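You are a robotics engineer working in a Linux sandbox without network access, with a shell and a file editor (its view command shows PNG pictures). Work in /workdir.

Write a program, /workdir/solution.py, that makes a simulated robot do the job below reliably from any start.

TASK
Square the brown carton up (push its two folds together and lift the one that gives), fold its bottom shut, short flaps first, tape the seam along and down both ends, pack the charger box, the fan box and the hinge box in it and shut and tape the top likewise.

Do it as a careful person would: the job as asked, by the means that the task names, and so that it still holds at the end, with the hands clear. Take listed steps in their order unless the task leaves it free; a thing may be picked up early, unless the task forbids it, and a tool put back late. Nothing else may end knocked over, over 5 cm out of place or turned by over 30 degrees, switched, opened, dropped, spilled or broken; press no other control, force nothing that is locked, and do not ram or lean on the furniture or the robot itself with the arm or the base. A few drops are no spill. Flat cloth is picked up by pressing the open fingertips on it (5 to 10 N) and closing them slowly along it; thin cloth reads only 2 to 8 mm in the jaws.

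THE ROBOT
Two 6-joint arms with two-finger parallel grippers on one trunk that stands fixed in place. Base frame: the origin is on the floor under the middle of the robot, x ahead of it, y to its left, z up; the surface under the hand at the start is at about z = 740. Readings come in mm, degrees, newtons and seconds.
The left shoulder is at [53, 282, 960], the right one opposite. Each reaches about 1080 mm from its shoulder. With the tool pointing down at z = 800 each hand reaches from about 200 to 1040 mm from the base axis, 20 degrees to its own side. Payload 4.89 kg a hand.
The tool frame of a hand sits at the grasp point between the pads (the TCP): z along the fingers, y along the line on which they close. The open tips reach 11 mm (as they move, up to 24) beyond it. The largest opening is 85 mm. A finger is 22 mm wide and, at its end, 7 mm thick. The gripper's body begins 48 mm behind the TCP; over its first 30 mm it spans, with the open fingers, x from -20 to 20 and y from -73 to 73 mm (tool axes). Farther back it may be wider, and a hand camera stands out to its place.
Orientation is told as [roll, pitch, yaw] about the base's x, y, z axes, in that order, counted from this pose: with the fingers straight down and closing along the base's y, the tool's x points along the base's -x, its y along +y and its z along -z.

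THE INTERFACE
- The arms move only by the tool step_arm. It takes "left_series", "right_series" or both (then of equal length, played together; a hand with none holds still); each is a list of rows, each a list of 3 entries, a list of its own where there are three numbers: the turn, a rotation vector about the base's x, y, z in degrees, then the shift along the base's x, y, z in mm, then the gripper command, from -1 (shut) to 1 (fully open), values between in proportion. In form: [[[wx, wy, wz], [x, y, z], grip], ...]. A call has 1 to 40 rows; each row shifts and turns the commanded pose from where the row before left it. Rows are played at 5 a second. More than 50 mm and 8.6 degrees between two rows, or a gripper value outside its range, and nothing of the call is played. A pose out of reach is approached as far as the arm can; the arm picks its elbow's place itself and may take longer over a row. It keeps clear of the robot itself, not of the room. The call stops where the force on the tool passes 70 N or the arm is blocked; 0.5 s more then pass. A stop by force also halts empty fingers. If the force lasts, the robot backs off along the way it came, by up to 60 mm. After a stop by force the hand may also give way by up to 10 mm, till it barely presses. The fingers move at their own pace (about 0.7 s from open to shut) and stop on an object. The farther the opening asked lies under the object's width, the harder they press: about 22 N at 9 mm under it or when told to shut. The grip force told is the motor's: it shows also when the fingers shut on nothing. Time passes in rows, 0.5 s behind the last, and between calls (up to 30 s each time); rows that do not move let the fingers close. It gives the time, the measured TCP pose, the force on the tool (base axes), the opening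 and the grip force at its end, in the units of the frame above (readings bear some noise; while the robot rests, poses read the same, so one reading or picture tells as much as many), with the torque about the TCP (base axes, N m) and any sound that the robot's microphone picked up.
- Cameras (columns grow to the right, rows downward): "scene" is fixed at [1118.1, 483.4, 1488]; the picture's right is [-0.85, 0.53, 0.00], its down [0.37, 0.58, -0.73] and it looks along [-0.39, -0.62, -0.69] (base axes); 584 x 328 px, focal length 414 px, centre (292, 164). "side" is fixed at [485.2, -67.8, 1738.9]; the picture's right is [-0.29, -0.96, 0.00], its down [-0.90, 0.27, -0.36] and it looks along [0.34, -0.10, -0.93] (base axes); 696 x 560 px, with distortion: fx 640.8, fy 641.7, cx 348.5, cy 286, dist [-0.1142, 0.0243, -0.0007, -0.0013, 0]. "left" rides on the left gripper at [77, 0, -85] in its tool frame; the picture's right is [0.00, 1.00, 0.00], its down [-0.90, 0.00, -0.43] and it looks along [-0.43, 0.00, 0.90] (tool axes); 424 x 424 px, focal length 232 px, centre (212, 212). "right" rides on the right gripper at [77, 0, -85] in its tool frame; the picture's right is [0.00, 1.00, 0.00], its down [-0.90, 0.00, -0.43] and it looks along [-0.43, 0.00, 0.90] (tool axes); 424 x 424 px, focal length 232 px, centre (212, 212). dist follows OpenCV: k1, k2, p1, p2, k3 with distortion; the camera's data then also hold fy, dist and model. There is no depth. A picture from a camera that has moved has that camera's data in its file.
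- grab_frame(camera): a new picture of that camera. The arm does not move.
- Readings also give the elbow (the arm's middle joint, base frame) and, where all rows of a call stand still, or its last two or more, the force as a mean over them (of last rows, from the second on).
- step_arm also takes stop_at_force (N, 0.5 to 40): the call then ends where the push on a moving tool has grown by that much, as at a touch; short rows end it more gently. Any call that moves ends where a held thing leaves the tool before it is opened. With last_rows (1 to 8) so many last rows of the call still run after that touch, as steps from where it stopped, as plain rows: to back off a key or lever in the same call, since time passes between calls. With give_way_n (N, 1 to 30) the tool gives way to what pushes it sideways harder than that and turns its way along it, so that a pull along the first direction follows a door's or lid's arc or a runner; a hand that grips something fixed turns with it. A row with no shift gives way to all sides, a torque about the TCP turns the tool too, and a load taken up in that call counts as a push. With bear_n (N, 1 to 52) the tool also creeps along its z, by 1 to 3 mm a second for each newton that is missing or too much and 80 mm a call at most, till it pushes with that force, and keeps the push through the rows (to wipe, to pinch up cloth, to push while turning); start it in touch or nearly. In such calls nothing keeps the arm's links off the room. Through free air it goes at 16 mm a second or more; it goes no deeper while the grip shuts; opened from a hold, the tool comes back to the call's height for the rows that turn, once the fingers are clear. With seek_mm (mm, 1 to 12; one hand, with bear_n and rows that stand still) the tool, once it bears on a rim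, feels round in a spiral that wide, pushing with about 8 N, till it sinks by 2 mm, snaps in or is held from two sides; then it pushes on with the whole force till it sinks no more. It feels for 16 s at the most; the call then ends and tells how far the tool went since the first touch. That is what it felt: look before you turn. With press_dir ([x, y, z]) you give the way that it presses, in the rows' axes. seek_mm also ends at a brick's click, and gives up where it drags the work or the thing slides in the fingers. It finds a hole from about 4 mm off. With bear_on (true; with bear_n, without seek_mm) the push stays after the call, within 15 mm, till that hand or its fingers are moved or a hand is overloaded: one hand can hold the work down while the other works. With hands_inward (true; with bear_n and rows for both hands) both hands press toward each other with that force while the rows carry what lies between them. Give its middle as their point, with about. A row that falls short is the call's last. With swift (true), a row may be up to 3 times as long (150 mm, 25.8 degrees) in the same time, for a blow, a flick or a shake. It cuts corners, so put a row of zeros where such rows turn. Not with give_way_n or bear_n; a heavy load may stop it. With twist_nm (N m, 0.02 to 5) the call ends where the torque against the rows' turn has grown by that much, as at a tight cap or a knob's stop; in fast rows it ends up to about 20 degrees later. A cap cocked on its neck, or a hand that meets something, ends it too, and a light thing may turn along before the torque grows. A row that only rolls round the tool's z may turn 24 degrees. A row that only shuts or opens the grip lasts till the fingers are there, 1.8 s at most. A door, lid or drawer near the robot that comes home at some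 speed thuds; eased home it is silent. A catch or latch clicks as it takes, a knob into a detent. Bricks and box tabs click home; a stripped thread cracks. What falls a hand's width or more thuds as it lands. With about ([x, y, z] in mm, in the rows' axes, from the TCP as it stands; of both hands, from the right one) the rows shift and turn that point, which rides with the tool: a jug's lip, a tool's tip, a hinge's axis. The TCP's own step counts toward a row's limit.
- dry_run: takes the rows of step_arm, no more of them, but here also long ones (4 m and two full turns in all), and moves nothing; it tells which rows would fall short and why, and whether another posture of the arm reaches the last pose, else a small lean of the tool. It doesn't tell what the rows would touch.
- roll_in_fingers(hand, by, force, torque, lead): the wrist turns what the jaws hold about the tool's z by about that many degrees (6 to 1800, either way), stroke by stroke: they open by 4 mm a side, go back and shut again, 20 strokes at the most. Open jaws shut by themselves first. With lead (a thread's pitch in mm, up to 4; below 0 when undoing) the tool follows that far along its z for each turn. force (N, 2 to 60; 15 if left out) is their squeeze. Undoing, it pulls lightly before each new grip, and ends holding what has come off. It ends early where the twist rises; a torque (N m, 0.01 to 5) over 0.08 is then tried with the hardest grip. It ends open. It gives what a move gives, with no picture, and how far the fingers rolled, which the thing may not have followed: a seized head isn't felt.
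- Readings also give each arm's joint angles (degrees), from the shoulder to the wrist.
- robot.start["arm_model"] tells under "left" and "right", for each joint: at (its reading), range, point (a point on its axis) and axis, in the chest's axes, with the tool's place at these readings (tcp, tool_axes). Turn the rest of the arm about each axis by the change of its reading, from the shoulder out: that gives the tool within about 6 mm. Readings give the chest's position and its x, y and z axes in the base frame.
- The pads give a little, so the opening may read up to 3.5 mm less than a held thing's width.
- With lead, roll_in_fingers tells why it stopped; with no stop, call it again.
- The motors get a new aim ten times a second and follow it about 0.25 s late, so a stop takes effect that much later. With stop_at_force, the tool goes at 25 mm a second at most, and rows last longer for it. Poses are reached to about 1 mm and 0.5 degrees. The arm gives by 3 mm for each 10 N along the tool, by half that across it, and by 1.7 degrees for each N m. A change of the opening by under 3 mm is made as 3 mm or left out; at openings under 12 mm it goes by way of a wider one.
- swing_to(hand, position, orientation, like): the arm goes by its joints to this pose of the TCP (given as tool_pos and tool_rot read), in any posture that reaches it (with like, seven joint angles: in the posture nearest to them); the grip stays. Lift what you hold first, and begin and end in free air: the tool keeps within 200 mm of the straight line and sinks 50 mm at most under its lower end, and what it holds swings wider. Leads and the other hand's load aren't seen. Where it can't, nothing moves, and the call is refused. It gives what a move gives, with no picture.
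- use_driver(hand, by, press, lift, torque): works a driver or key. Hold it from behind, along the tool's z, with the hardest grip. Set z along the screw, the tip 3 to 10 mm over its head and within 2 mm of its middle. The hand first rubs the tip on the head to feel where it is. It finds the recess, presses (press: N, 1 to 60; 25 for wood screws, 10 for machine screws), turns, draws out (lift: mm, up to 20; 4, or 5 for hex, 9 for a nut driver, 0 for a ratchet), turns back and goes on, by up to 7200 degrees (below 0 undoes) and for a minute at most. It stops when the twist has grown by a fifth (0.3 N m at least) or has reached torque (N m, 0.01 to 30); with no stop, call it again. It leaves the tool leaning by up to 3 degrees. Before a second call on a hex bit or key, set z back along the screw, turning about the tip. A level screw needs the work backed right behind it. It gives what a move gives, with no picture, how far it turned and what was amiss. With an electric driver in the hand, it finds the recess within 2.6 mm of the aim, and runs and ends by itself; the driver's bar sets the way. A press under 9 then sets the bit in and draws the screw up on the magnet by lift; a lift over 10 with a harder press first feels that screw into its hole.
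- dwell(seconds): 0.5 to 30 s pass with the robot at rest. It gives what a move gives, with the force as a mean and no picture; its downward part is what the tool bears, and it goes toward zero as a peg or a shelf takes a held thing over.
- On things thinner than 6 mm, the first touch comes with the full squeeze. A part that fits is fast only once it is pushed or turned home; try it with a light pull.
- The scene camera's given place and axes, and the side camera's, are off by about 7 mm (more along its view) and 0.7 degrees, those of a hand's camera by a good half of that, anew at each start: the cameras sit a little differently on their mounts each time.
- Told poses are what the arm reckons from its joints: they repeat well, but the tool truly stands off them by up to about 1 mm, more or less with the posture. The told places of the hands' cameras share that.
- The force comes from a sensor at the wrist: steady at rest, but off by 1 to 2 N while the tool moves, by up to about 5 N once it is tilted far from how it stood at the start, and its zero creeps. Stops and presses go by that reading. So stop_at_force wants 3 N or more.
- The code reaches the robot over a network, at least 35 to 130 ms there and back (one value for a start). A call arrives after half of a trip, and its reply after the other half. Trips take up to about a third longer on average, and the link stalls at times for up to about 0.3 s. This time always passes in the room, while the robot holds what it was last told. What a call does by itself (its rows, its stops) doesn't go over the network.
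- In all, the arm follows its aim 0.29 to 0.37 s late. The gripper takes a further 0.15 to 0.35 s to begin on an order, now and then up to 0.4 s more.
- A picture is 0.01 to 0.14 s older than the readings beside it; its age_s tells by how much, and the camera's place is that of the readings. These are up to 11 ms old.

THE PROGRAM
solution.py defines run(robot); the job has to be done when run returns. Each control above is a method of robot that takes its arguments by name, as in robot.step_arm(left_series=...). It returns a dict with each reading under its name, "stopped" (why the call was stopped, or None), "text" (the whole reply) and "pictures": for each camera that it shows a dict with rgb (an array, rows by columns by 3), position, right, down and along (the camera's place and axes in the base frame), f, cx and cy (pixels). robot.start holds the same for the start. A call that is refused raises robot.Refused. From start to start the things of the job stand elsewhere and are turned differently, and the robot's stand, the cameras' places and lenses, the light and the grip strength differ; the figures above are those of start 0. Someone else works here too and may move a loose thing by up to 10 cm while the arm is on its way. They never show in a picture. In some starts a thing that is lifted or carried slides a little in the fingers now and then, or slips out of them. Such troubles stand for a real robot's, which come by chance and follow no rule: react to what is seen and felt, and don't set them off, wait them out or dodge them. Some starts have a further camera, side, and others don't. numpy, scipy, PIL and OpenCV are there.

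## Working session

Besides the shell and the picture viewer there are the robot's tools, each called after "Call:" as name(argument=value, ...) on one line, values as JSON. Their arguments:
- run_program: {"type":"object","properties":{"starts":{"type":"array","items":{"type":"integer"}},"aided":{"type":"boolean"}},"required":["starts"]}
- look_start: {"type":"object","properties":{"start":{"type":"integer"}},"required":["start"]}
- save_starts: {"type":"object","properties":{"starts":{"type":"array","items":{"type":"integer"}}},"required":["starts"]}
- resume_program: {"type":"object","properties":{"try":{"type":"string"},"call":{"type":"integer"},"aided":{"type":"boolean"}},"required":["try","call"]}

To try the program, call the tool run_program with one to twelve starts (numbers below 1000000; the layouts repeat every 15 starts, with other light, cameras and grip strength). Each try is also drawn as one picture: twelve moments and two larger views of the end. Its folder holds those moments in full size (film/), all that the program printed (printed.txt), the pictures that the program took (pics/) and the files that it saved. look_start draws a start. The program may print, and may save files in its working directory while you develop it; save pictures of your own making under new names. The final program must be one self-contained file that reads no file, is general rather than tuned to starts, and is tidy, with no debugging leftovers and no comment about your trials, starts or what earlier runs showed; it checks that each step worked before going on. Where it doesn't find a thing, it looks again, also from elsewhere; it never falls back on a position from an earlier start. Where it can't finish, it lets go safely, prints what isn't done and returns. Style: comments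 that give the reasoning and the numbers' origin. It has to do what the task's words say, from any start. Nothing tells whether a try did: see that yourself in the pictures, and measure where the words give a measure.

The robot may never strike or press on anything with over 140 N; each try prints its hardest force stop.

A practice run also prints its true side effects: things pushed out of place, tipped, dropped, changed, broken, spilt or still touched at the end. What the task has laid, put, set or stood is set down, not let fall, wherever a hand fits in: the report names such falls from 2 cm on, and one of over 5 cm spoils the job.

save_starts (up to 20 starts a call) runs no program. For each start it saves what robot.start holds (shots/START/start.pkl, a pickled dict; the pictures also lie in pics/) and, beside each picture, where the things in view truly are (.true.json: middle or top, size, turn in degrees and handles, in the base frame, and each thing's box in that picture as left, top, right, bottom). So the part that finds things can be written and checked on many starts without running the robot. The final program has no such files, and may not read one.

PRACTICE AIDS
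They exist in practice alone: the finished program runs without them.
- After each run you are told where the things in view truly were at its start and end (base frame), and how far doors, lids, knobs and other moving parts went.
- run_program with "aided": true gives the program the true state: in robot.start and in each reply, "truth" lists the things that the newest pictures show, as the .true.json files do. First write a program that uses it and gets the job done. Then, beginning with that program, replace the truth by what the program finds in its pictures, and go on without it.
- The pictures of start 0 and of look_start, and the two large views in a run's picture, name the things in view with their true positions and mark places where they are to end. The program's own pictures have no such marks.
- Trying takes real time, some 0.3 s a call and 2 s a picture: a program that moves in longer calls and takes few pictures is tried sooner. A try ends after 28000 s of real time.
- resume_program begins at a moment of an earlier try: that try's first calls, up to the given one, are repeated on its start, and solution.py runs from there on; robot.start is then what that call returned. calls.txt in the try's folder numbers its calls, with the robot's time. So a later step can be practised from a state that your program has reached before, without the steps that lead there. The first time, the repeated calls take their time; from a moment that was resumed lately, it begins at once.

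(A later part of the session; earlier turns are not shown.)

Call:
run_program(starts=[52,53,54,55,56,57,58,59,60,61,62,63])

```text
start 52: the program ran to its end; ended at 950 s after 411 calls; force stops 0; side effects: none; picture: runs/057_start52/film.png
truly, at the start (base frame, mm): brown carton middle [806.0, -189.0, 742.0], turned -108.0 degrees; charger box middle [704.0, 26.0, 758.0], turned 37.0 degrees; brown carton inside top [764.0, -175.0, 818.0], turned -108.0 degrees; fan box middle [889.0, 37.0, 752.0], turned 124.0 degrees; hinge box middle [1009.0, 36.0, 753.0], turned -74.0 degrees; brown carton back bottom flap middle [675.0, -304.0, 751.0], turned to 0.0 degrees (shut 90.0, open 0.0); green plug middle [836.0, 160.0, 746.0], turned 1.0 degrees; white plug middle [866.0, 184.0, 746.0], turned 1.0 degrees; brown carton back wall middle [759.0, -332.0, 751.0], turned to 178.0 degrees (shut 90.0, open 0.0); red plug middle [894.0, 152.0, 747.0], turned 179.0 degrees; brown carton front bottom flap middle [722.0, -162.0, 742.0], turned to 0.0 degrees (shut 90.0, open 0.0); yellow plug middle [926.0, 184.0, 746.0], turned 1.0 degrees; brown carton left bottom flap middle [736.0, -130.0, 748.0], turned to 0.0 degrees (shut 90.0, open 0.0); blue plug middle [956.0, 152.0, 747.0], turned 1.0 degrees; brown carton back top flap middle [844.0, -359.0, 751.0], turned to 0.0 degrees (shut 90.0, open 0.0); purple plug middle [984.0, 184.0, 746.0], turned 179.0 degrees
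truly, at the end (base frame, mm): brown carton middle [780.0, -166.0, 792.0], turned -43.0 degrees; charger box middle [738.0, -229.0, 765.0], turned -42.0 degrees; brown carton inside top [728.0, -223.0, 748.0], turned -43.0 degrees; fan box middle [737.0, -228.0, 795.0], turned 138.0 degrees; hinge box middle [738.0, -230.0, 820.0], turned 137.0 degrees; brown carton front top flap middle [754.0, -194.0, 843.0], turned to 90.2 degrees (shut 90.0, open 0.0); brown carton back top flap middle [703.0, -252.0, 843.0], turned to 90.2 degrees (shut 90.0, open 0.0); brown carton left top flap middle [675.0, -173.0, 839.0], turned to 89.9 degrees (shut 90.0, open 0.0); brown carton right top flap middle [782.0, -274.0, 839.0], turned to 89.9 degrees (shut 90.0, open 0.0); brown carton back wall middle [677.0, -280.0, 792.0], turned to 90.8 degrees (shut 90.0, open 0.0); brown carton left wall middle [646.0, -147.0, 792.0], turned to 89.2 degrees (shut 90.0, open 0.0); brown carton right wall middle [811.0, -299.0, 792.0], turned to 89.2 degrees (shut 90.0, open 0.0); brown carton front bottom flap middle [754.0, -194.0, 742.0], turned to 90.0 degrees (shut 90.0, open 0.0); brown carton back bottom flap middle [703.0, -252.0, 742.0], turned to 90.0 degrees (shut 90.0, open 0.0); brown carton left bottom flap middle [675.0, -173.0, 745.0], turned to 89.7 degrees (shut 90.0, open 0.0); brown carton right bottom flap middle [782.0, -274.0, 745.0], turned to 89.7 degrees (shut 90.0, open 0.0)
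truly, parts that move: brown carton back bottom flap turns from 90 (shut) to 0 (open) degrees: 0 at the start, 0 to 90.4 on the way, 90 at the end; brown carton back wall turns from 90 (shut) to 0 (open) degrees: 178 at the start, 45 to 178 on the way, 90.8 at the end; brown carton front bottom flap turns from 90 (shut) to 0 (open) degrees: 0 at the start, 0 to 90.4 on the way, 90 at the end; brown carton left bottom flap turns from 90 (shut) to 0 (open) degrees: 0 at the start, 0 to 168.3 on the way, 89.7 at the end; brown carton back top flap turns from 90 (shut) to 0 (open) degrees: 0 at the start, -0.5 to 90.3 on the way, 90.2 at the end; brown carton left wall turns from 90 (shut) to 0 (open) degrees: 2 at the start, 2 to 135 on the way, 89.2 at the end; brown carton left top flap turns from 90 (shut) to 0 (open) degrees: 0 at the start, 0 to 93.6 on the way, 89.9 at the end; brown carton front top flap turns from 90 (shut) to 0 (open) degrees: 0 at the start, 0 to 90.3 on the way, 90.2 at the end
The carton is packed, shut and taped.

start 53: the program ran to its end; ended at 954 s after 409 calls; force stops 0; side effects: none; picture: runs/057_start53/film.png
truly, at the start (base frame, mm): brown carton middle [805.0, -181.0, 742.0], turned -88.0 degrees; charger box middle [729.0, 41.0, 758.0], turned -157.0 degrees; brown carton inside top [761.0, -183.0, 818.0], turned -88.0 degrees; fan box middle [862.0, 31.0, 752.0], turned 8.0 degrees; hinge box middle [1016.0, 48.0, 753.0], turned -34.0 degrees; brown carton back bottom flap middle [722.0, -335.0, 751.0], turned to 0.0 degrees (shut 90.0, open 0.0); brown carton back wall middle [811.0, -331.0, 751.0], turned to 178.0 degrees (shut 90.0, open 0.0); brown carton left bottom flap middle [719.0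, -150.0, 748.0], turned to 0.0 degrees (shut 90.0, open 0.0); red tape gun middle [866.0, -613.0, 769.0], turned 25.0 degrees; brown carton front bottom flap middle [716.0, -185.0, 742.0], turned to 0.0 degrees (shut 90.0, open 0.0); green plug middle [886.0, 160.0, 746.0], turned 1.0 degrees; brown carton back top flap middle [900.0, -327.0, 751.0], turned to 0.0 degrees (shut 90.0, open 0.0); brown carton left wall middle [804.0, -146.0, 748.0], turned to 2.0 degrees (shut 90.0, open 0.0)
truly, at the end (base frame, mm): brown carton middle [828.0, -158.0, 792.0], turned -42.0 degrees; charger box middle [789.0, -222.0, 765.0], turned 140.0 degrees; brown carton inside top [777.0, -215.0, 748.0], turned -42.0 degrees; fan box middle [787.0, -222.0, 795.0], turned -40.0 degrees; hinge box middle [787.0, -222.0, 820.0], turned -40.0 degrees; brown carton front top flap middle [803.0, -186.0, 843.0], turned to 90.2 degrees (shut 90.0, open 0.0); brown carton back top flap middle [755.0, -247.0, 843.0], turned to 90.2 degrees (shut 90.0, open 0.0); brown carton left top flap middle [725.0, -166.0, 839.0], turned to 89.9 degrees (shut 90.0, open 0.0); brown carton right top flap middle [833.0, -267.0, 839.0], turned to 89.9 degrees (shut 90.0, open 0.0); brown carton back wall middle [729.0, -275.0, 792.0], turned to 92.0 degrees (shut 90.0, open 0.0); brown carton left wall middle [696.0, -142.0, 792.0], turned to 88.0 degrees (shut 90.0, open 0.0); brown carton right wall middle [862.0, -292.0, 792.0], turned to 88.0 degrees (shut 90.0, open 0.0); brown carton front bottom flap middle [803.0, -186.0, 742.0], turned to 90.0 degrees (shut 90.0, open 0.0); brown carton back bottom flap middle [755.0, -247.0, 742.0], turned to 90.0 degrees (shut 90.0, open 0.0); brown carton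 left bottom flap middle [725.0, -166.0, 745.0], turned to 89.7 degrees (shut 90.0, open 0.0); brown carton right bottom flap middle [833.0, -267.0, 745.0], turned to 89.7 degrees (shut 90.0, open 0.0)
truly, parts that move: brown carton back bottom flap turns from 90 (shut) to 0 (open) degrees: 0 at the start, 0 to 90.4 on the way, 90 at the end; brown carton back wall turns from 90 (shut) to 0 (open) degrees: 178 at the start, 45 to 178 on the way, 92 at the end; brown carton left bottom flap turns from 90 (shut) to 0 (open) degrees: 0 at the start, 0 to 165.2 on the way, 89.7 at the end; brown carton front bottom flap turns from 90 (shut) to 0 (open) degrees: 0 at the start, 0 to 90.5 on the way, 90 at the end; brown carton back top flap turns from 90 (shut) to 0 (open) degrees: 0 at the start, -0.8 to 90.3 on the way, 90.2 at the end; brown carton left wall turns from 90 (shut) to 0 (open) degrees: 2 at the start, 2 to 135 on the way, 88 at the end; brown carton left top flap turns from 90 (shut) to 0 (open) degrees: 0 at the start, 0 to 93.4 on the way, 89.9 at the end; brown carton front top flap turns from 90 (shut) to 0 (open) degrees: 0 at the start, -0.2 to 90.3 on the way, 90.2 at the end
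The carton is packed, shut and taped.

start 54: the program ran to its end; ended at 953 s after 402 calls; force stops 0; side effects: none; picture: runs/057_start54/film.png
truly, at the start (base frame, mm): brown carton middle [845.0, -165.0, 742.0], turned -90.0 degrees; charger box middle [689.0, 61.0, 758.0], turned -96.0 degrees; brown carton inside top [800.0, -165.0, 818.0], turned -90.0 degrees; fan box middle [776.0, 18.0, 752.0], turned -93.0 degrees; hinge box middle [957.0, 44.0, 753.0], turned 134.0 degrees; brown carton back bottom flap middle [756.0, -315.0, 751.0], turned to 0.0 degrees (shut 90.0, open 0.0); green plug middle [886.0, 160.0, 746.0], turned 1.0 degrees; white plug middle [916.0, 184.0, 746.0], turned 1.0 degrees; red plug middle [944.0, 152.0, 747.0], turned 179.0 degrees; brown carton front bottom flap middle [756.0, -165.0, 742.0], turned to 0.0 degrees (shut 90.0, open 0.0); brown carton back wall middle [845.0, -315.0, 751.0], turned to 178.0 degrees (shut 90.0, open 0.0); yellow plug middle [976.0, 184.0, 746.0], turned 1.0 degrees; brown carton left bottom flap middle [760.0, -130.0, 748.0], turned to 0.0 degrees (shut 90.0, open 0.0); blue plug middle [1006.0, 152.0, 747.0], turned 1.0 degrees
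truly, at the end (base frame, mm): brown carton middle [822.0, -166.0, 792.0], turned -42.0 degrees; charger box middle [778.0, -228.0, 765.0], turned 139.0 degrees; brown carton inside top [770.0, -223.0, 748.0], turned -42.0 degrees; fan box middle [778.0, -227.0, 795.0], turned 138.0 degrees; hinge box middle [778.0, -230.0, 820.0], turned 138.0 degrees; brown carton front top flap middle [796.0, -194.0, 843.0], turned to 90.2 degrees (shut 90.0, open 0.0); brown carton back top flap middle [746.0, -253.0, 843.0], turned to 90.2 degrees (shut 90.0, open 0.0); brown carton left top flap middle [717.0, -174.0, 839.0], turned to 89.9 degrees (shut 90.0, open 0.0); brown carton right top flap middle [825.0, -274.0, 839.0], turned to 89.9 degrees (shut 90.0, open 0.0); brown carton back wall middle [720.0, -282.0, 792.0], turned to 91.1 degrees (shut 90.0, open 0.0); brown carton left wall middle [688.0, -149.0, 792.0], turned to 88.9 degrees (shut 90.0, open 0.0); brown carton right wall middle [854.0, -299.0, 792.0], turned to 88.9 degrees (shut 90.0, open 0.0); brown carton front bottom flap middle [796.0, -194.0, 742.0], turned to 90.0 degrees (shut 90.0, open 0.0); brown carton back bottom flap middle [746.0, -253.0, 742.0], turned to 90.0 degrees (shut 90.0, open 0.0); brown carton left bottom flap middle [717.0, -174.0, 745.0], turned to 89.7 degrees (shut 90.0, open 0.0); brown carton right bottom flap middle [825.0, -274.0, 745.0], turned to 89.7 degrees (shut 90.0, open 0.0)
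truly, parts that move: brown carton back bottom flap turns from 90 (shut) to 0 (open) degrees: 0 at the start, 0 to 90.5 on the way, 90 at the end; brown carton front bottom flap turns from 90 (shut) to 0 (open) degrees: 0 at the start, 0 to 90.6 on the way, 90 at the end; brown carton back wall turns from 90 (shut) to 0 (open) degrees: 178 at the start, 45 to 178 on the way, 91.1 at the end; brown carton left bottom flap turns from 90 (shut) to 0 (open) degrees: 0 at the start, 0 to 160.6 on the way, 89.7 at the end; brown carton left wall turns from 90 (shut) to 0 (open) degrees: 2 at the start, 2 to 135 on the way, 88.9 at the end; brown carton left top flap turns from 90 (shut) to 0 (open) degrees: 0 at the start, 0 to 94 on the way, 89.9 at the end; brown carton back top flap turns from 90 (shut) to 0 (open) degrees: 0 at the start, -0.4 to 90.3 on the way, 90.2 at the end; brown carton front top flap turns from 90 (shut) to 0 (open) degrees: 0 at the start, 0 to 90.3 on the way, 90.2 at the end
The carton is packed, shut and taped.

start 55: the program ran to its end; ended at 903 s after 401 calls; force stops 0; side effects: none; picture: runs/057_start55/film.png
truly, at the start (base frame, mm): brown carton middle [790.0, -234.0, 742.0], turned -75.0 degrees; charger box middle [712.0, -14.0, 758.0], turned -91.0 degrees; brown carton inside top [747.0, -246.0, 818.0], turned -75.0 degrees; fan box middle [803.0, -52.0, 752.0], turned 168.0 degrees; hinge box middle [951.0, -35.0, 753.0], turned 127.0 degrees; green plug middle [886.0, 110.0, 746.0], turned 1.0 degrees; brown carton back bottom flap middle [743.0, -402.0, 751.0], turned to 0.0 degrees (shut 90.0, open 0.0); white plug middle [916.0, 134.0, 746.0], turned 1.0 degrees; brown carton front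 bottom flap middle [704.0, -257.0, 742.0], turned to 0.0 degrees (shut 90.0, open 0.0); red plug middle [944.0, 102.0, 747.0], turned 179.0 degrees; brown carton left bottom flap middle [699.0, -222.0, 748.0], turned to 0.0 degrees (shut 90.0, open 0.0); brown carton back wall middle [829.0, -379.0, 751.0], turned to 178.0 degrees (shut 90.0, open 0.0); yellow plug middle [976.0, 134.0, 746.0], turned 1.0 degrees; blue plug middle [1006.0, 102.0, 747.0], turned 1.0 degrees; brown carton left wall middle [781.0, -200.0, 748.0], turned to 2.0 degrees (shut 90.0, open 0.0)
truly, at the end (base frame, mm): brown carton middle [824.0, -165.0, 792.0], turned -42.0 degrees; charger box middle [783.0, -230.0, 765.0], turned 139.0 degrees; brown carton inside top [773.0, -222.0, 748.0], turned -42.0 degrees; fan box middle [781.0, -229.0, 795.0], turned 139.0 degrees; hinge box middle [780.0, -230.0, 820.0], turned 138.0 degrees; brown carton front top flap middle [799.0, -193.0, 843.0], turned to 90.3 degrees (shut 90.0, open 0.0); brown carton back top flap middle [749.0, -253.0, 843.0], turned to 90.2 degrees (shut 90.0, open 0.0); brown carton left top flap middle [720.0, -173.0, 839.0], turned to 89.9 degrees (shut 90.0, open 0.0); brown carton right top flap middle [828.0, -273.0, 839.0], turned to 89.9 degrees (shut 90.0, open 0.0); brown carton back wall middle [723.0, -281.0, 792.0], turned to 91.3 degrees (shut 90.0, open 0.0); brown carton left wall middle [691.0, -148.0, 792.0], turned to 88.7 degrees (shut 90.0, open 0.0); brown carton right wall middle [856.0, -299.0, 792.0], turned to 88.7 degrees (shut 90.0, open 0.0); brown carton front bottom flap middle [799.0, -193.0, 742.0], turned to 90.0 degrees (shut 90.0, open 0.0); brown carton back bottom flap middle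 [749.0, -253.0, 742.0], turned to 90.0 degrees (shut 90.0, open 0.0); brown carton left bottom flap middle [720.0, -173.0, 745.0], turned to 89.7 degrees (shut 90.0, open 0.0); brown carton right bottom flap middle [828.0, -273.0, 745.0], turned to 89.7 degrees (shut 90.0, open 0.0)
truly, parts that move: brown carton back bottom flap turns from 90 (shut) to 0 (open) degrees: 0 at the start, 0 to 90.5 on the way, 90 at the end; brown carton front bottom flap turns from 90 (shut) to 0 (open) degrees: 0 at the start, 0 to 90.5 on the way, 90 at the end; brown carton left bottom flap turns from 90 (shut) to 0 (open) degrees: 0 at the start, 0 to 159.4 on the way, 89.7 at the end; brown carton back wall turns from 90 (shut) to 0 (open) degrees: 178 at the start, 45 to 178 on the way, 91.3 at the end; brown carton left wall turns from 90 (shut) to 0 (open) degrees: 2 at the start, 2 to 135 on the way, 88.7 at the end; brown carton left top flap turns from 90 (shut) to 0 (open) degrees: 0 at the start, 0 to 93.2 on the way, 89.9 at the end; brown carton back top flap turns from 90 (shut) to 0 (open) degrees: 0 at the start, -0.4 to 90.3 on the way, 90.2 at the end; brown carton front top flap turns from 90 (shut) to 0 (open) degrees: 0 at the start, 0 to 90.3 on the way, 90.3 at the end
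The carton is packed, shut and taped.

start 56: the program ran to its end; ended at 958 s after 414 calls; force stops 0; side effects: none; picture: runs/057_start56/film.png
truly, at the start (base frame, mm): charger box middle [682.0, 26.0, 758.0], turned 126.0 degrees; brown carton inside top [764.0, -190.0, 818.0], turned -88.0 degrees; fan box middle [853.0, 1.0, 752.0], turned 25.0 degrees; hinge box middle [982.0, 36.0, 753.0], turned -48.0 degrees; brown carton back bottom flap middle [727.0, -342.0, 751.0], turned to 0.0 degrees (shut 90.0, open 0.0); brown carton back wall middle [816.0, -338.0, 751.0], turned to 178.0 degrees (shut 90.0, open 0.0); brown carton front bottom flap middle [720.0, -192.0, 742.0], turned to 0.0 degrees (shut 90.0, open 0.0); brown carton left bottom flap middle [723.0, -157.0, 748.0], turned to 0.0 degrees (shut 90.0, open 0.0); brown carton back top flap middle [904.0, -334.0, 751.0], turned to 0.0 degrees (shut 90.0, open 0.0); red tape gun middle [804.0, -622.0, 769.0], turned -10.0 degrees; brown carton left wall middle [808.0, -153.0, 748.0], turned to 2.0 degrees (shut 90.0, open 0.0); brown carton front top flap middle [898.0, -185.0, 742.0], turned to 0.0 degrees (shut 90.0, open 0.0); brown carton left top flap middle [892.0, -150.0, 748.0], turned to 0.0 degrees (shut 90.0, open 0.0)
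truly, at the end (base frame, mm): brown carton middle [777.0, -167.0, 792.0], turned -41.0 degrees; charger box middle [736.0, -231.0, 765.0], turned 139.0 degrees; brown carton inside top [727.0, -225.0, 748.0], turned -41.0 degrees; fan box middle [737.0, -230.0, 795.0], turned -41.0 degrees; hinge box middle [736.0, -231.0, 820.0], turned -42.0 degrees; brown carton front top flap middle [752.0, -196.0, 843.0], turned to 90.3 degrees (shut 90.0, open 0.0); brown carton back top flap middle [703.0, -255.0, 843.0], turned to 90.2 degrees (shut 90.0, open 0.0); brown carton right top flap middle [782.0, -275.0, 839.0], turned to 89.9 degrees (shut 90.0, open 0.0); brown carton left top flap middle [672.0, -176.0, 839.0], turned to 89.9 degrees (shut 90.0, open 0.0); brown carton back wall middle [677.0, -284.0, 792.0], turned to 90.9 degrees (shut 90.0, open 0.0); brown carton right wall middle [811.0, -300.0, 792.0], turned to 89.1 degrees (shut 90.0, open 0.0); brown carton left wall middle [643.0, -151.0, 792.0], turned to 89.1 degrees (shut 90.0, open 0.0); brown carton front bottom flap middle [752.0, -196.0, 742.0], turned to 90.0 degrees (shut 90.0, open 0.0); brown carton back bottom flap middle [703.0, -255.0, 742.0], turned to 90.0 degrees (shut 90.0, open 0.0); brown carton right bottom flap middle [782.0, -275.0, 745.0], turned to 89.7 degrees (shut 90.0, open 0.0); brown carton left bottom flap middle [672.0, -176.0, 745.0], turned to 89.7 degrees (shut 90.0, open 0.0)
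truly, parts that move: brown carton back bottom flap turns from 90 (shut) to 0 (open) degrees: 0 at the start, 0 to 90.6 on the way, 90 at the end; brown carton back wall turns from 90 (shut) to 0 (open) degrees: 178 at the start, 45 to 178 on the way, 90.9 at the end; brown carton front bottom flap turns from 90 (shut) to 0 (open) degrees: 0 at the start, 0 to 90.5 on the way, 90 at the end; brown carton left bottom flap turns from 90 (shut) to 0 (open) degrees: 0 at the start, 0 to 156.8 on the way, 89.7 at the end; brown carton back top flap turns from 90 (shut) to 0 (open) degrees: 0 at the start, 0 to 90.3 on the way, 90.2 at the end; brown carton left wall turns from 90 (shut) to 0 (open) degrees: 2 at the start, 2 to 135 on the way, 89.1 at the end; brown carton front top flap turns from 90 (shut) to 0 (open) degrees: 0 at the start, 0 to 90.3 on the way, 90.3 at the end; brown carton left top flap turns from 90 (shut) to 0 (open) degrees: 0 at the start, 0 to 93.6 on the way, 89.9 at the end
The carton is packed, shut and taped.

start 57: the program ran to its end; ended at 954 s after 416 calls; force stops 0; side effects: none; picture: runs/057_start57/film.png
truly, at the start (base frame, mm): brown carton middle [815.0, -164.0, 742.0], turned -87.0 degrees; charger box middle [663.0, 12.0, 758.0], turned 98.0 degrees; brown carton inside top [770.0, -166.0, 818.0], turned -87.0 degrees; fan box middle [776.0, 17.0, 752.0], turned 101.0 degrees; hinge box middle [955.0, 66.0, 753.0], turned -172.0 degrees; brown carton back bottom flap middle [733.0, -318.0, 751.0], turned to 0.0 degrees (shut 90.0, open 0.0); brown carton back wall middle [822.0, -314.0, 751.0], turned to 178.0 degrees (shut 90.0, open 0.0); green plug middle [836.0, 160.0, 746.0], turned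 1.0 degrees; brown carton front bottom flap middle [726.0, -168.0, 742.0], turned to 0.0 degrees (shut 90.0, open 0.0); white plug middle [866.0, 184.0, 746.0], turned 1.0 degrees; brown carton left bottom flap middle [728.0, -133.0, 748.0], turned to 0.0 degrees (shut 90.0, open 0.0); red plug middle [894.0, 152.0, 747.0], turned 179.0 degrees; brown carton left wall middle [813.0, -129.0, 748.0], turned to 2.0 degrees (shut 90.0, open 0.0); yellow plug middle [926.0, 184.0, 746.0], turned 1.0 degrees; brown carton back top flap middle [911.0, -309.0, 751.0], turned to 0.0 degrees (shut 90.0, open 0.0); blue plug middle [956.0, 152.0, 747.0], turned 1.0 degrees
truly, at the end (base frame, mm): brown carton middle [775.0, -164.0, 792.0], turned -42.0 degrees; charger box middle [733.0, -227.0, 765.0], turned -41.0 degrees; brown carton inside top [723.0, -221.0, 748.0], turned -42.0 degrees; fan box middle [734.0, -227.0, 795.0], turned -41.0 degrees; hinge box middle [733.0, -230.0, 820.0], turned 138.0 degrees; brown carton front top flap middle [749.0, -192.0, 843.0], turned to 90.3 degrees (shut 90.0, open 0.0); brown carton back top flap middle [701.0, -252.0, 843.0], turned to 90.2 degrees (shut 90.0, open 0.0); brown carton left top flap middle [671.0, -172.0, 839.0], turned to 89.9 degrees (shut 90.0, open 0.0); brown carton right top flap middle [779.0, -273.0, 839.0], turned to 89.9 degrees (shut 90.0, open 0.0); brown carton back wall middle [675.0, -281.0, 792.0], turned to 91.7 degrees (shut 90.0, open 0.0); brown carton left wall middle [642.0, -147.0, 792.0], turned to 88.3 degrees (shut 90.0, open 0.0); brown carton right wall middle [808.0, -298.0, 792.0], turned to 88.3 degrees (shut 90.0, open 0.0); brown carton front bottom flap middle [749.0, -192.0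, 742.0], turned to 90.0 degrees (shut 90.0, open 0.0); brown carton back bottom flap middle [701.0, -252.0, 742.0], turned to 90.0 degrees (shut 90.0, open 0.0); brown carton left bottom flap middle [671.0, -172.0, 745.0], turned to 89.7 degrees (shut 90.0, open 0.0); brown carton right bottom flap middle [779.0, -273.0, 745.0], turned to 89.7 degrees (shut 90.0, open 0.0)
truly, parts that move: brown carton back bottom flap turns from 90 (shut) to 0 (open) degrees: 0 at the start, 0 to 90.5 on the way, 90 at the end; brown carton back wall turns from 90 (shut) to 0 (open) degrees: 178 at the start, 45 to 178 on the way, 91.7 at the end; brown carton front bottom flap turns from 90 (shut) to 0 (open) degrees: 0 at the start, 0 to 90.5 on the way, 90 at the end; brown carton left bottom flap turns from 90 (shut) to 0 (open) degrees: 0 at the start, 0 to 156.6 on the way, 89.7 at the end; brown carton left wall turns from 90 (shut) to 0 (open) degrees: 2 at the start, 2 to 135 on the way, 88.3 at the end; brown carton back top flap turns from 90 (shut) to 0 (open) degrees: 0 at the start, -0.1 to 90.3 on the way, 90.2 at the end; brown carton left top flap turns from 90 (shut) to 0 (open) degrees: 0 at the start, 0 to 93.6 on the way, 89.9 at the end; brown carton front top flap turns from 90 (shut) to 0 (open) degrees: 0 at the start, 0 to 90.3 on the way, 90.3 at the end
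Trouble in packing the charger box: the thing has slipped out of the fingers.
The carton is packed, shut and taped.

start 58: the program ran to its end; ended at 921 s after 400 calls; force stops 0; side effects: none; picture: runs/057_start58/film.png
truly, at the start (base frame, mm): brown carton middle [813.0, -220.0, 742.0], turned -89.0 degrees; charger box middle [690.0, -13.0, 758.0], turned -101.0 degrees; brown carton inside top [768.0, -220.0, 818.0], turned -89.0 degrees; fan box middle [831.0, -30.0, 752.0], turned 29.0 degrees; hinge box middle [999.0, -40.0, 753.0], turned 173.0 degrees; brown carton back bottom flap middle [726.0, -371.0, 751.0], turned to 0.0 degrees (shut 90.0, open 0.0); brown carton right bottom flap middle [731.0, -406.0, 744.0], turned to -0.0 degrees (shut 90.0, open 0.0); brown carton front bottom flap middle [724.0, -221.0, 742.0], turned to 0.0 degrees (shut 90.0, open 0.0); brown carton left bottom flap middle [727.0, -186.0, 748.0], turned to 0.0 degrees (shut 90.0, open 0.0); brown carton back wall middle [815.0, -369.0, 751.0], turned to 178.0 degrees (shut 90.0, open 0.0)
truly, at the end (base frame, mm): brown carton middle [778.0, -160.0, 792.0], turned -41.0 degrees; charger box middle [735.0, -223.0, 765.0], turned 139.0 degrees; brown carton inside top [727.0, -217.0, 748.0], turned -41.0 degrees; fan box middle [735.0, -224.0, 795.0], turned -40.0 degrees; hinge box middle [736.0, -224.0, 820.0], turned 140.0 degrees; brown carton front top flap middle [752.0, -188.0, 843.0], turned to 90.3 degrees (shut 90.0, open 0.0); brown carton back top flap middle [703.0, -248.0, 843.0], turned to 90.2 degrees (shut 90.0, open 0.0); brown carton left top flap middle [673.0, -169.0, 839.0], turned to 89.9 degrees (shut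 90.0, open 0.0); brown carton right top flap middle [783.0, -267.0, 839.0], turned to 89.9 degrees (shut 90.0, open 0.0); brown carton back wall middle [678.0, -276.0, 792.0], turned to 90.8 degrees (shut 90.0, open 0.0); brown carton left wall middle [644.0, -144.0, 792.0], turned to 89.2 degrees (shut 90.0, open 0.0); brown carton right wall middle [812.0, -292.0, 792.0], turned to 89.2 degrees (shut 90.0, open 0.0); brown carton front bottom flap middle [752.0, -188.0, 742.0], turned to 90.0 degrees (shut 90.0, open 0.0); brown carton back bottom flap middle [703.0, -248.0, 742.0], turned to 90.0 degrees (shut 90.0, open 0.0); brown carton left bottom flap middle [673.0, -169.0, 745.0], turned to 89.7 degrees (shut 90.0, open 0.0); brown carton right bottom flap middle [783.0, -267.0, 745.0], turned to 89.7 degrees (shut 90.0, open 0.0)
truly, parts that move: brown carton back bottom flap turns from 90 (shut) to 0 (open) degrees: 0 at the start, 0 to 90.6 on the way, 90 at the end; brown carton right bottom flap turns from 90 (shut) to 0 (open) degrees: -0 at the start, -0 to 160.4 on the way, 89.7 at the end; brown carton front bottom flap turns from 90 (shut) to 0 (open) degrees: 0 at the start, 0 to 90.6 on the way, 90 at the end; brown carton left bottom flap turns from 90 (shut) to 0 (open) degrees: 0 at the start, 0 to 159.5 on the way, 89.7 at the end; brown carton back wall turns from 90 (shut) to 0 (open) degrees: 178 at the start, 45 to 178 on the way, 90.8 at the end; brown carton left wall turns from 90 (shut) to 0 (open) degrees: 2 at the start, 2 to 135 on the way, 89.2 at the end; brown carton left top flap turns from 90 (shut) to 0 (open) degrees: 0 at the start, 0 to 94.2 on the way, 89.9 at the end; brown carton back top flap turns from 90 (shut) to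 0 (open) degrees: 0 at the start, -0.2 to 90.3 on the way, 90.2 at the end
The carton is packed, shut and taped.

start 59: the program ran to its end; ended at 998 s after 426 calls; force stops 0; side effects: none; picture: runs/057_start59/film.png
truly, at the start (base frame, mm): brown carton middle [779.0, -266.0, 742.0], turned -99.0 degrees; charger box middle [711.0, -48.0, 758.0], turned -74.0 degrees; brown carton inside top [735.0, -259.0, 818.0], turned -99.0 degrees; fan box middle [869.0, -68.0, 752.0], turned -28.0 degrees; hinge box middle [961.0, 25.0, 753.0], turned 176.0 degrees; brown carton back bottom flap middle [668.0, -401.0, 751.0], turned to 0.0 degrees (shut 90.0, open 0.0); brown carton back wall middle [756.0, -414.0, 751.0], turned to 178.0 degrees (shut 90.0, open 0.0); brown carton front bottom flap middle [691.0, -253.0, 742.0], turned to 0.0 degrees (shut 90.0, open 0.0); brown carton left bottom flap middle [700.0, -218.0, 748.0], turned to 0.0 degrees (shut 90.0, open 0.0); brown carton back top flap middle [844.0, -428.0, 751.0], turned to 0.0 degrees (shut 90.0, open 0.0); brown carton left wall middle [784.0, -232.0, 748.0], turned to 2.0 degrees (shut 90.0, open 0.0); green plug middle [836.0, 110.0, 746.0], turned 1.0 degrees; red tape gun middle [805.0, -620.0, 769.0], turned 0.0 degrees; white plug middle [866.0, 134.0, 746.0], turned 1.0 degrees; brown carton front top flap middle [867.0, -280.0, 742.0], turned to 0.0 degrees (shut 90.0, open 0.0); brown carton left top flap middle [868.0, -245.0, 748.0], turned to 0.0 degrees (shut 90.0, open 0.0)
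truly, at the end (base frame, mm): brown carton middle [779.0, -164.0, 792.0], turned -42.0 degrees; charger box middle [730.0, -223.0, 765.0], turned -42.0 degrees; brown carton inside top [727.0, -221.0, 748.0], turned -42.0 degrees; fan box middle [734.0, -227.0, 795.0], turned -42.0 degrees; hinge box middle [734.0, -224.0, 820.0], turned 139.0 degrees; brown carton front top flap middle [753.0, -193.0, 843.0], turned to 90.2 degrees (shut 90.0, open 0.0); brown carton back top flap middle [703.0, -252.0, 843.0], turned to 90.2 degrees (shut 90.0, open 0.0); brown carton left top flap middle [674.0, -173.0, 839.0], turned to 89.9 degrees (shut 90.0, open 0.0); brown carton right top flap middle [783.0, -272.0, 839.0], turned to 89.9 degrees (shut 90.0, open 0.0); brown carton back wall middle [678.0, -280.0, 792.0], turned to 90.9 degrees (shut 90.0, open 0.0); brown carton left wall middle [645.0, -148.0, 792.0], turned to 89.1 degrees (shut 90.0, open 0.0); brown carton right wall middle [811.0, -297.0, 792.0], turned to 89.1 degrees (shut 90.0, open 0.0); brown carton front bottom flap middle [753.0, -193.0, 742.0], turned to 90.0 degrees (shut 90.0, open 0.0); brown carton back bottom flap middle [703.0, -252.0, 742.0], turned to 90.0 degrees (shut 90.0, open 0.0); brown carton left bottom flap middle [674.0, -173.0, 745.0], turned to 89.7 degrees (shut 90.0, open 0.0); brown carton right bottom flap middle [783.0, -272.0, 745.0], turned to 89.7 degrees (shut 90.0, open 0.0)
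truly, parts that move: brown carton back bottom flap turns from 90 (shut) to 0 (open) degrees: 0 at the start, 0 to 90.6 on the way, 90 at the end; brown carton back wall turns from 90 (shut) to 0 (open) degrees: 178 at the start, 45 to 178 on the way, 90.9 at the end; brown carton front bottom flap turns from 90 (shut) to 0 (open) degrees: 0 at the start, 0 to 90.5 on the way, 90 at the end; brown carton left bottom flap turns from 90 (shut) to 0 (open) degrees: 0 at the start, 0 to 157.3 on the way, 89.7 at the end; brown carton back top flap turns from 90 (shut) to 0 (open) degrees: 0 at the start, 0 to 90.3 on the way, 90.2 at the end; brown carton left wall turns from 90 (shut) to 0 (open) degrees: 2 at the start, 2 to 135 on the way, 89.1 at the end; brown carton front top flap turns from 90 (shut) to 0 (open) degrees: 0 at the start, 0 to 90.3 on the way, 90.2 at the end; brown carton left top flap turns from 90 (shut) to 0 (open) degrees: 0 at the start, 0 to 93.2 on the way, 89.9 at the end
Trouble in packing the charger box: the thing has slipped out of the fingers.
The carton is packed, shut and taped.

start 60: the program ran to its end; ended at 959 s after 412 calls; force stops 0; side effects: none; picture: runs/057_start60/film.png
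truly, at the start (base frame, mm): brown carton middle [795.0, -165.0, 742.0], turned -90.0 degrees; charger box middle [682.0, 46.0, 758.0], turned 109.0 degrees; brown carton inside top [750.0, -165.0, 818.0], turned -90.0 degrees; fan box middle [1026.0, 4.0, 752.0], turned 82.0 degrees; hinge box middle [956.0, 53.0, 753.0], turned -87.0 degrees; brown carton back bottom flap middle [706.0, -315.0, 751.0], turned to 0.0 degrees (shut 90.0, open 0.0); green plug middle [836.0, 160.0, 746.0], turned 1.0 degrees; brown carton back wall middle [795.0, -315.0, 751.0], turned to 178.0 degrees (shut 90.0, open 0.0); white plug middle [866.0, 184.0, 746.0], turned 1.0 degrees; red tape gun middle [809.0, -573.0, 769.0], turned 5.0 degrees; red plug middle [894.0, 152.0, 747.0], turned 179.0 degrees; yellow plug middle [926.0, 184.0, 746.0], turned 1.0 degrees; brown carton back top flap middle [884.0, -315.0, 751.0], turned to 0.0 degrees (shut 90.0, open 0.0); brown carton front bottom flap middle [706.0, -165.0, 742.0], turned to 0.0 degrees (shut 90.0, open 0.0); blue plug middle [956.0, 152.0, 747.0], turned 1.0 degrees; brown carton left bottom flap middle [710.0, -130.0, 748.0], turned to 0.0 degrees (shut 90.0, open 0.0)
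truly, at the end (base frame, mm): brown carton middle [777.0, -164.0, 792.0], turned -43.0 degrees; charger box middle [734.0, -225.0, 765.0], turned -41.0 degrees; brown carton inside top [725.0, -220.0, 748.0], turned -43.0 degrees; fan box middle [734.0, -226.0, 795.0], turned -41.0 degrees; hinge box middle [733.0, -226.0, 820.0], turned 138.0 degrees; brown carton front top flap middle [751.0, -192.0, 843.0], turned to 90.2 degrees (shut 90.0, open 0.0); brown carton back top flap middle [701.0, -251.0, 843.0], turned to 90.2 degrees (shut 90.0, open 0.0); brown carton right top flap middle [780.0, -272.0, 839.0], turned to 89.9 degrees (shut 90.0, open 0.0); brown carton left top flap middle [673.0, -171.0, 839.0], turned to 89.9 degrees (shut 90.0, open 0.0); brown carton back wall middle [675.0, -279.0, 792.0], turned to 91.3 degrees (shut 90.0, open 0.0); brown carton right wall middle [809.0, -297.0, 792.0], turned to 88.7 degrees (shut 90.0, open 0.0); brown carton left wall middle [644.0, -146.0, 792.0], turned to 88.7 degrees (shut 90.0, open 0.0); brown carton front bottom flap middle [751.0, -192.0, 742.0], turned to 90.0 degrees (shut 90.0, open 0.0); brown carton back bottom flap middle [701.0, -251.0, 742.0], turned to 90.0 degrees (shut 90.0, open 0.0); brown carton right bottom flap middle [780.0, -272.0, 745.0], turned to 89.7 degrees (shut 90.0, open 0.0); brown carton left bottom flap middle [673.0, -171.0, 745.0], turned to 89.7 degrees (shut 90.0, open 0.0)
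truly, parts that move: brown carton back bottom flap turns from 90 (shut) to 0 (open) degrees: 0 at the start, 0 to 90.6 on the way, 90 at the end; brown carton back wall turns from 90 (shut) to 0 (open) degrees: 178 at the start, 45 to 178 on the way, 91.3 at the end; brown carton back top flap turns from 90 (shut) to 0 (open) degrees: 0 at the start, -0.5 to 90.3 on the way, 90.2 at the end; brown carton front bottom flap turns from 90 (shut) to 0 (open) degrees: 0 at the start, 0 to 90.5 on the way, 90 at the end; brown carton left bottom flap turns from 90 (shut) to 0 (open) degrees: 0 at the start, 0 to 156.4 on the way, 89.7 at the end; brown carton left wall turns from 90 (shut) to 0 (open) degrees: 2 at the start, 2 to 135 on the way, 88.7 at the end; brown carton left top flap turns from 90 (shut) to 0 (open) degrees: 0 at the start, 0 to 93.4 on the way, 89.9 at the end; brown carton front top flap turns from 90 (shut) to 0 (open) degrees: 0 at the start, 0 to 90.3 on the way, 90.2 at the end
The carton is packed, shut and taped.

start 61: the program ran to its end; ended at 971 s after 423 calls; force stops 0; side effects: none; picture: runs/057_start61/film.png
truly, at the start (base frame, mm): brown carton middle [761.0, -295.0, 742.0], turned -61.0 degrees; charger box middle [675.0, -76.0, 758.0], turned 147.0 degrees; brown carton inside top [722.0, -317.0, 818.0], turned -61.0 degrees; fan box middle [847.0, -52.0, 752.0], turned 57.0 degrees; hinge box middle [996.0, -64.0, 753.0], turned 143.0 degrees; green plug middle [836.0, 60.0, 746.0], turned 1.0 degrees; brown carton left bottom flap middle [670.0, -306.0, 748.0], turned to 0.0 degrees (shut 90.0, open 0.0); white plug middle [866.0, 84.0, 746.0], turned 1.0 degrees; brown carton front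 bottom flap middle [684.0, -338.0, 742.0], turned to 0.0 degrees (shut 90.0, open 0.0); red plug middle [894.0, 52.0, 747.0], turned 179.0 degrees; yellow plug middle [926.0, 84.0, 746.0], turned 1.0 degrees; brown carton left wall middle [744.0, -264.0, 748.0], turned to 2.0 degrees (shut 90.0, open 0.0); brown carton back bottom flap middle [757.0, -469.0, 751.0], turned to 0.0 degrees (shut 90.0, open 0.0); blue plug middle [956.0, 52.0, 747.0], turned 1.0 degrees; purple plug middle [984.0, 84.0, 746.0], turned 179.0 degrees
truly, at the end (base frame, mm): brown carton middle [770.0, -173.0, 792.0], turned -42.0 degrees; charger box middle [729.0, -237.0, 765.0], turned 139.0 degrees; brown carton inside top [719.0, -230.0, 748.0], turned -42.0 degrees; fan box middle [729.0, -236.0, 795.0], turned -41.0 degrees; hinge box middle [729.0, -235.0, 820.0], turned 139.0 degrees; brown carton front top flap middle [745.0, -201.0, 843.0], turned to 90.3 degrees (shut 90.0, open 0.0); brown carton back top flap middle [695.0, -260.0, 843.0], turned to 90.2 degrees (shut 90.0, open 0.0); brown carton left top flap middle [665.0, -181.0, 839.0], turned to 89.9 degrees (shut 90.0, open 0.0); brown carton right top flap middle [774.0, -280.0, 839.0], turned to 89.9 degrees (shut 90.0, open 0.0); brown carton back wall middle [669.0, -288.0, 792.0], turned to 90.9 degrees (shut 90.0, open 0.0); brown carton left wall middle [636.0, -156.0, 792.0], turned to 89.1 degrees (shut 90.0, open 0.0); brown carton right wall middle [803.0, -305.0, 792.0], turned to 89.1 degrees (shut 90.0, open 0.0); brown carton front bottom flap middle [745.0, -201.0, 742.0], turned to 90.0 degrees (shut 90.0, open 0.0); brown carton back bottom flap middle [695.0, -260.0, 742.0], turned to 90.0 degrees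 (shut 90.0, open 0.0); brown carton left bottom flap middle [665.0, -181.0, 745.0], turned to 89.7 degrees (shut 90.0, open 0.0); brown carton right bottom flap middle [774.0, -280.0, 745.0], turned to 89.7 degrees (shut 90.0, open 0.0)
truly, parts that move: brown carton left bottom flap turns from 90 (shut) to 0 (open) degrees: 0 at the start, 0 to 160.3 on the way, 89.7 at the end; brown carton front bottom flap turns from 90 (shut) to 0 (open) degrees: 0 at the start, 0 to 90.6 on the way, 90 at the end; brown carton left wall turns from 90 (shut) to 0 (open) degrees: 2 at the start, 2 to 135 on the way, 89.1 at the end; brown carton back bottom flap turns from 90 (shut) to 0 (open) degrees: 0 at the start, 0 to 90.6 on the way, 90 at the end; brown carton back wall turns from 90 (shut) to 0 (open) degrees: 178 at the start, 45 to 178 on the way, 90.9 at the end; brown carton left top flap turns from 90 (shut) to 0 (open) degrees: 0 at the start, 0 to 94.1 on the way, 89.9 at the end; brown carton back top flap turns from 90 (shut) to 0 (open) degrees: -0 at the start, -0.1 to 90.3 on the way, 90.2 at the end; brown carton front top flap turns from 90 (shut) to 0 (open) degrees: 0 at the start, -0.1 to 90.3 on the way, 90.3 at the end
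Trouble in packing the fan box: a pose is out of reach.
The carton is packed, shut and taped.

start 62: the program ran to its end; ended at 973 s after 432 calls; force stops 0; side effects: none; picture: runs/057_start62/film.png
truly, at the start (base frame, mm): brown carton middle [795.0, -165.0, 742.0], turned -90.0 degrees; charger box middle [680.0, 5.0, 758.0], turned -7.0 degrees; brown carton inside top [750.0, -165.0, 818.0], turned -90.0 degrees; fan box middle [820.0, 25.0, 752.0], turned 0.0 degrees; hinge box middle [942.0, 69.0, 753.0], turned 162.0 degrees; green plug middle [836.0, 160.0, 746.0], turned 1.0 degrees; white plug middle [866.0, 184.0, 746.0], turned 1.0 degrees; brown carton back bottom flap middle [706.0, -315.0, 751.0], turned to 0.0 degrees (shut 90.0, open 0.0); red plug middle [894.0, 152.0, 747.0], turned 179.0 degrees; brown carton front bottom flap middle [706.0, -165.0, 742.0], turned to 0.0 degrees (shut 90.0, open 0.0); brown carton left bottom flap middle [710.0, -130.0, 748.0], turned to 0.0 degrees (shut 90.0, open 0.0); yellow plug middle [926.0, 184.0, 746.0], turned 1.0 degrees; brown carton back wall middle [795.0, -315.0, 751.0], turned to 178.0 degrees (shut 90.0, open 0.0); blue plug middle [956.0, 152.0, 747.0], turned 1.0 degrees; brown carton left wall middle [795.0, -130.0, 748.0], turned to 2.0 degrees (shut 90.0, open 0.0)
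truly, at the end (base frame, mm): brown carton middle [781.0, -160.0, 792.0], turned -43.0 degrees; charger box middle [737.0, -222.0, 765.0], turned -41.0 degrees; brown carton inside top [729.0, -216.0, 748.0], turned -43.0 degrees; fan box middle [736.0, -222.0, 795.0], turned -41.0 degrees; hinge box middle [735.0, -220.0, 820.0], turned 139.0 degrees; brown carton front top flap middle [755.0, -188.0, 843.0], turned to 90.3 degrees (shut 90.0, open 0.0); brown carton back top flap middle [704.0, -246.0, 843.0], turned to 90.3 degrees (shut 90.0, open 0.0); brown carton right top flap middle [783.0, -267.0, 839.0], turned to 90.0 degrees (shut 90.0, open 0.0); brown carton left top flap middle [676.0, -166.0, 839.0], turned to 90.0 degrees (shut 90.0, open 0.0); brown carton back wall middle [678.0, -274.0, 792.0], turned to 91.1 degrees (shut 90.0, open 0.0); brown carton right wall middle [812.0, -293.0, 792.0], turned to 88.9 degrees (shut 90.0, open 0.0); brown carton left wall middle [647.0, -141.0, 792.0], turned to 88.9 degrees (shut 90.0, open 0.0); brown carton front bottom flap middle [755.0, -188.0, 742.0], turned to 90.0 degrees (shut 90.0, open 0.0); brown carton back bottom flap middle [704.0, -246.0, 742.0], turned to 90.0 degrees (shut 90.0, open 0.0); brown carton right bottom flap middle [783.0, -267.0, 745.0], turned to 89.7 degrees (shut 90.0, open 0.0); brown carton left bottom flap middle [676.0, -166.0, 745.0], turned to 89.7 degrees (shut 90.0, open 0.0)
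truly, parts that move: brown carton back bottom flap turns from 90 (shut) to 0 (open) degrees: 0 at the start, 0 to 90.5 on the way, 90 at the end; brown carton front bottom flap turns from 90 (shut) to 0 (open) degrees: 0 at the start, 0 to 90.7 on the way, 90 at the end; brown carton left bottom flap turns from 90 (shut) to 0 (open) degrees: 0 at the start, 0 to 164.2 on the way, 89.7 at the end; brown carton back wall turns from 90 (shut) to 0 (open) degrees: 178 at the start, 45 to 178 on the way, 91.1 at the end; brown carton left wall turns from 90 (shut) to 0 (open) degrees: 2 at the start, 2 to 135 on the way, 88.9 at the end; brown carton left top flap turns from 90 (shut) to 0 (open) degrees: 0 at the start, 0 to 93.7 on the way, 90 at the end; brown carton back top flap turns from 90 (shut) to 0 (open) degrees: 0 at the start, -0.3 to 90.3 on the way, 90.3 at the end; brown carton front top flap turns from 90 (shut) to 0 (open) degrees: 0 at the start, -0.2 to 90.3 on the way, 90.3 at the end
Trouble in packing the hinge box: the thing has slipped out of the fingers.
The carton is packed, shut and taped.

start 63: the program ran to its end; ended at 951 s after 409 calls; force stops 0; side effects: none; picture: runs/057_start63/film.png
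truly, at the start (base frame, mm): brown carton middle [808.0, -178.0, 742.0], turned -115.0 degrees; charger box middle [686.0, 28.0, 758.0], turned -158.0 degrees; brown carton inside top [767.0, -159.0, 818.0], turned -115.0 degrees; fan box middle [855.0, 14.0, 752.0], turned -34.0 degrees; hinge box middle [1001.0, 53.0, 753.0], turned 27.0 degrees; brown carton back bottom flap middle [665.0, -277.0, 751.0], turned to 0.0 degrees (shut 90.0, open 0.0); brown carton back wall middle [745.0, -314.0, 751.0], turned to 178.0 degrees (shut 90.0, open 0.0); green plug middle [836.0, 160.0, 746.0], turned 1.0 degrees; brown carton back top flap middle [826.0, -351.0, 751.0], turned to 0.0 degrees (shut 90.0, open 0.0); brown carton left bottom flap middle [745.0, -110.0, 748.0], turned to 0.0 degrees (shut 90.0, open 0.0); white plug middle [866.0, 184.0, 746.0], turned 1.0 degrees; brown carton front bottom flap middle [727.0, -141.0, 742.0], turned to 0.0 degrees (shut 90.0, open 0.0); red plug middle [894.0, 152.0, 747.0], turned 179.0 degrees
truly, at the end (base frame, mm): brown carton middle [773.0, -168.0, 792.0], turned -41.0 degrees; charger box middle [731.0, -233.0, 765.0], turned 140.0 degrees; brown carton inside top [723.0, -226.0, 748.0], turned -41.0 degrees; fan box middle [729.0, -233.0, 795.0], turned -41.0 degrees; hinge box middle [728.0, -235.0, 820.0], turned -40.0 degrees; brown carton front top flap middle [748.0, -197.0, 843.0], turned to 90.2 degrees (shut 90.0, open 0.0); brown carton back top flap middle [698.0, -256.0, 843.0], turned to 90.2 degrees (shut 90.0, open 0.0); brown carton right top flap middle [779.0, -275.0, 839.0], turned to 89.9 degrees (shut 90.0, open 0.0); brown carton left top flap middle [668.0, -179.0, 839.0], turned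 to 89.9 degrees (shut 90.0, open 0.0); brown carton back wall middle [673.0, -285.0, 792.0], turned to 90.4 degrees (shut 90.0, open 0.0); brown carton right wall middle [808.0, -300.0, 792.0], turned to 89.6 degrees (shut 90.0, open 0.0); brown carton left wall middle [639.0, -154.0, 792.0], turned to 89.6 degrees (shut 90.0, open 0.0); brown carton front bottom flap middle [748.0, -197.0, 742.0], turned to 90.0 degrees (shut 90.0, open 0.0); brown carton back bottom flap middle [698.0, -256.0, 742.0], turned to 90.0 degrees (shut 90.0, open 0.0); brown carton right bottom flap middle [779.0, -275.0, 745.0], turned to 89.7 degrees (shut 90.0, open 0.0); brown carton left bottom flap middle [668.0, -179.0, 745.0], turned to 89.7 degrees (shut 90.0, open 0.0)
truly, parts that move: brown carton back bottom flap turns from 90 (shut) to 0 (open) degrees: 0 at the start, 0 to 90.7 on the way, 90 at the end; brown carton back wall turns from 90 (shut) to 0 (open) degrees: 178 at the start, 45 to 178 on the way, 90.4 at the end; brown carton back top flap turns from 90 (shut) to 0 (open) degrees: 0 at the start, -0.3 to 90.3 on the way, 90.2 at the end; brown carton left bottom flap turns from 90 (shut) to 0 (open) degrees: 0 at the start, 0 to 160.8 on the way, 89.7 at the end; brown carton front bottom flap turns from 90 (shut) to 0 (open) degrees: 0 at the start, 0 to 90.6 on the way, 90 at the end; brown carton left wall turns from 90 (shut) to 0 (open) degrees: 2 at the start, 2 to 135 on the way, 89.6 at the end; brown carton left top flap turns from 90 (shut) to 0 (open) degrees: 0 at the start, 0 to 93.7 on the way, 89.9 at the end; brown carton front top flap turns from 90 (shut) to 0 (open) degrees: 0 at the start, 0 to 90.3 on the way, 90.2 at the end
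The carton is packed, shut and taped.
```

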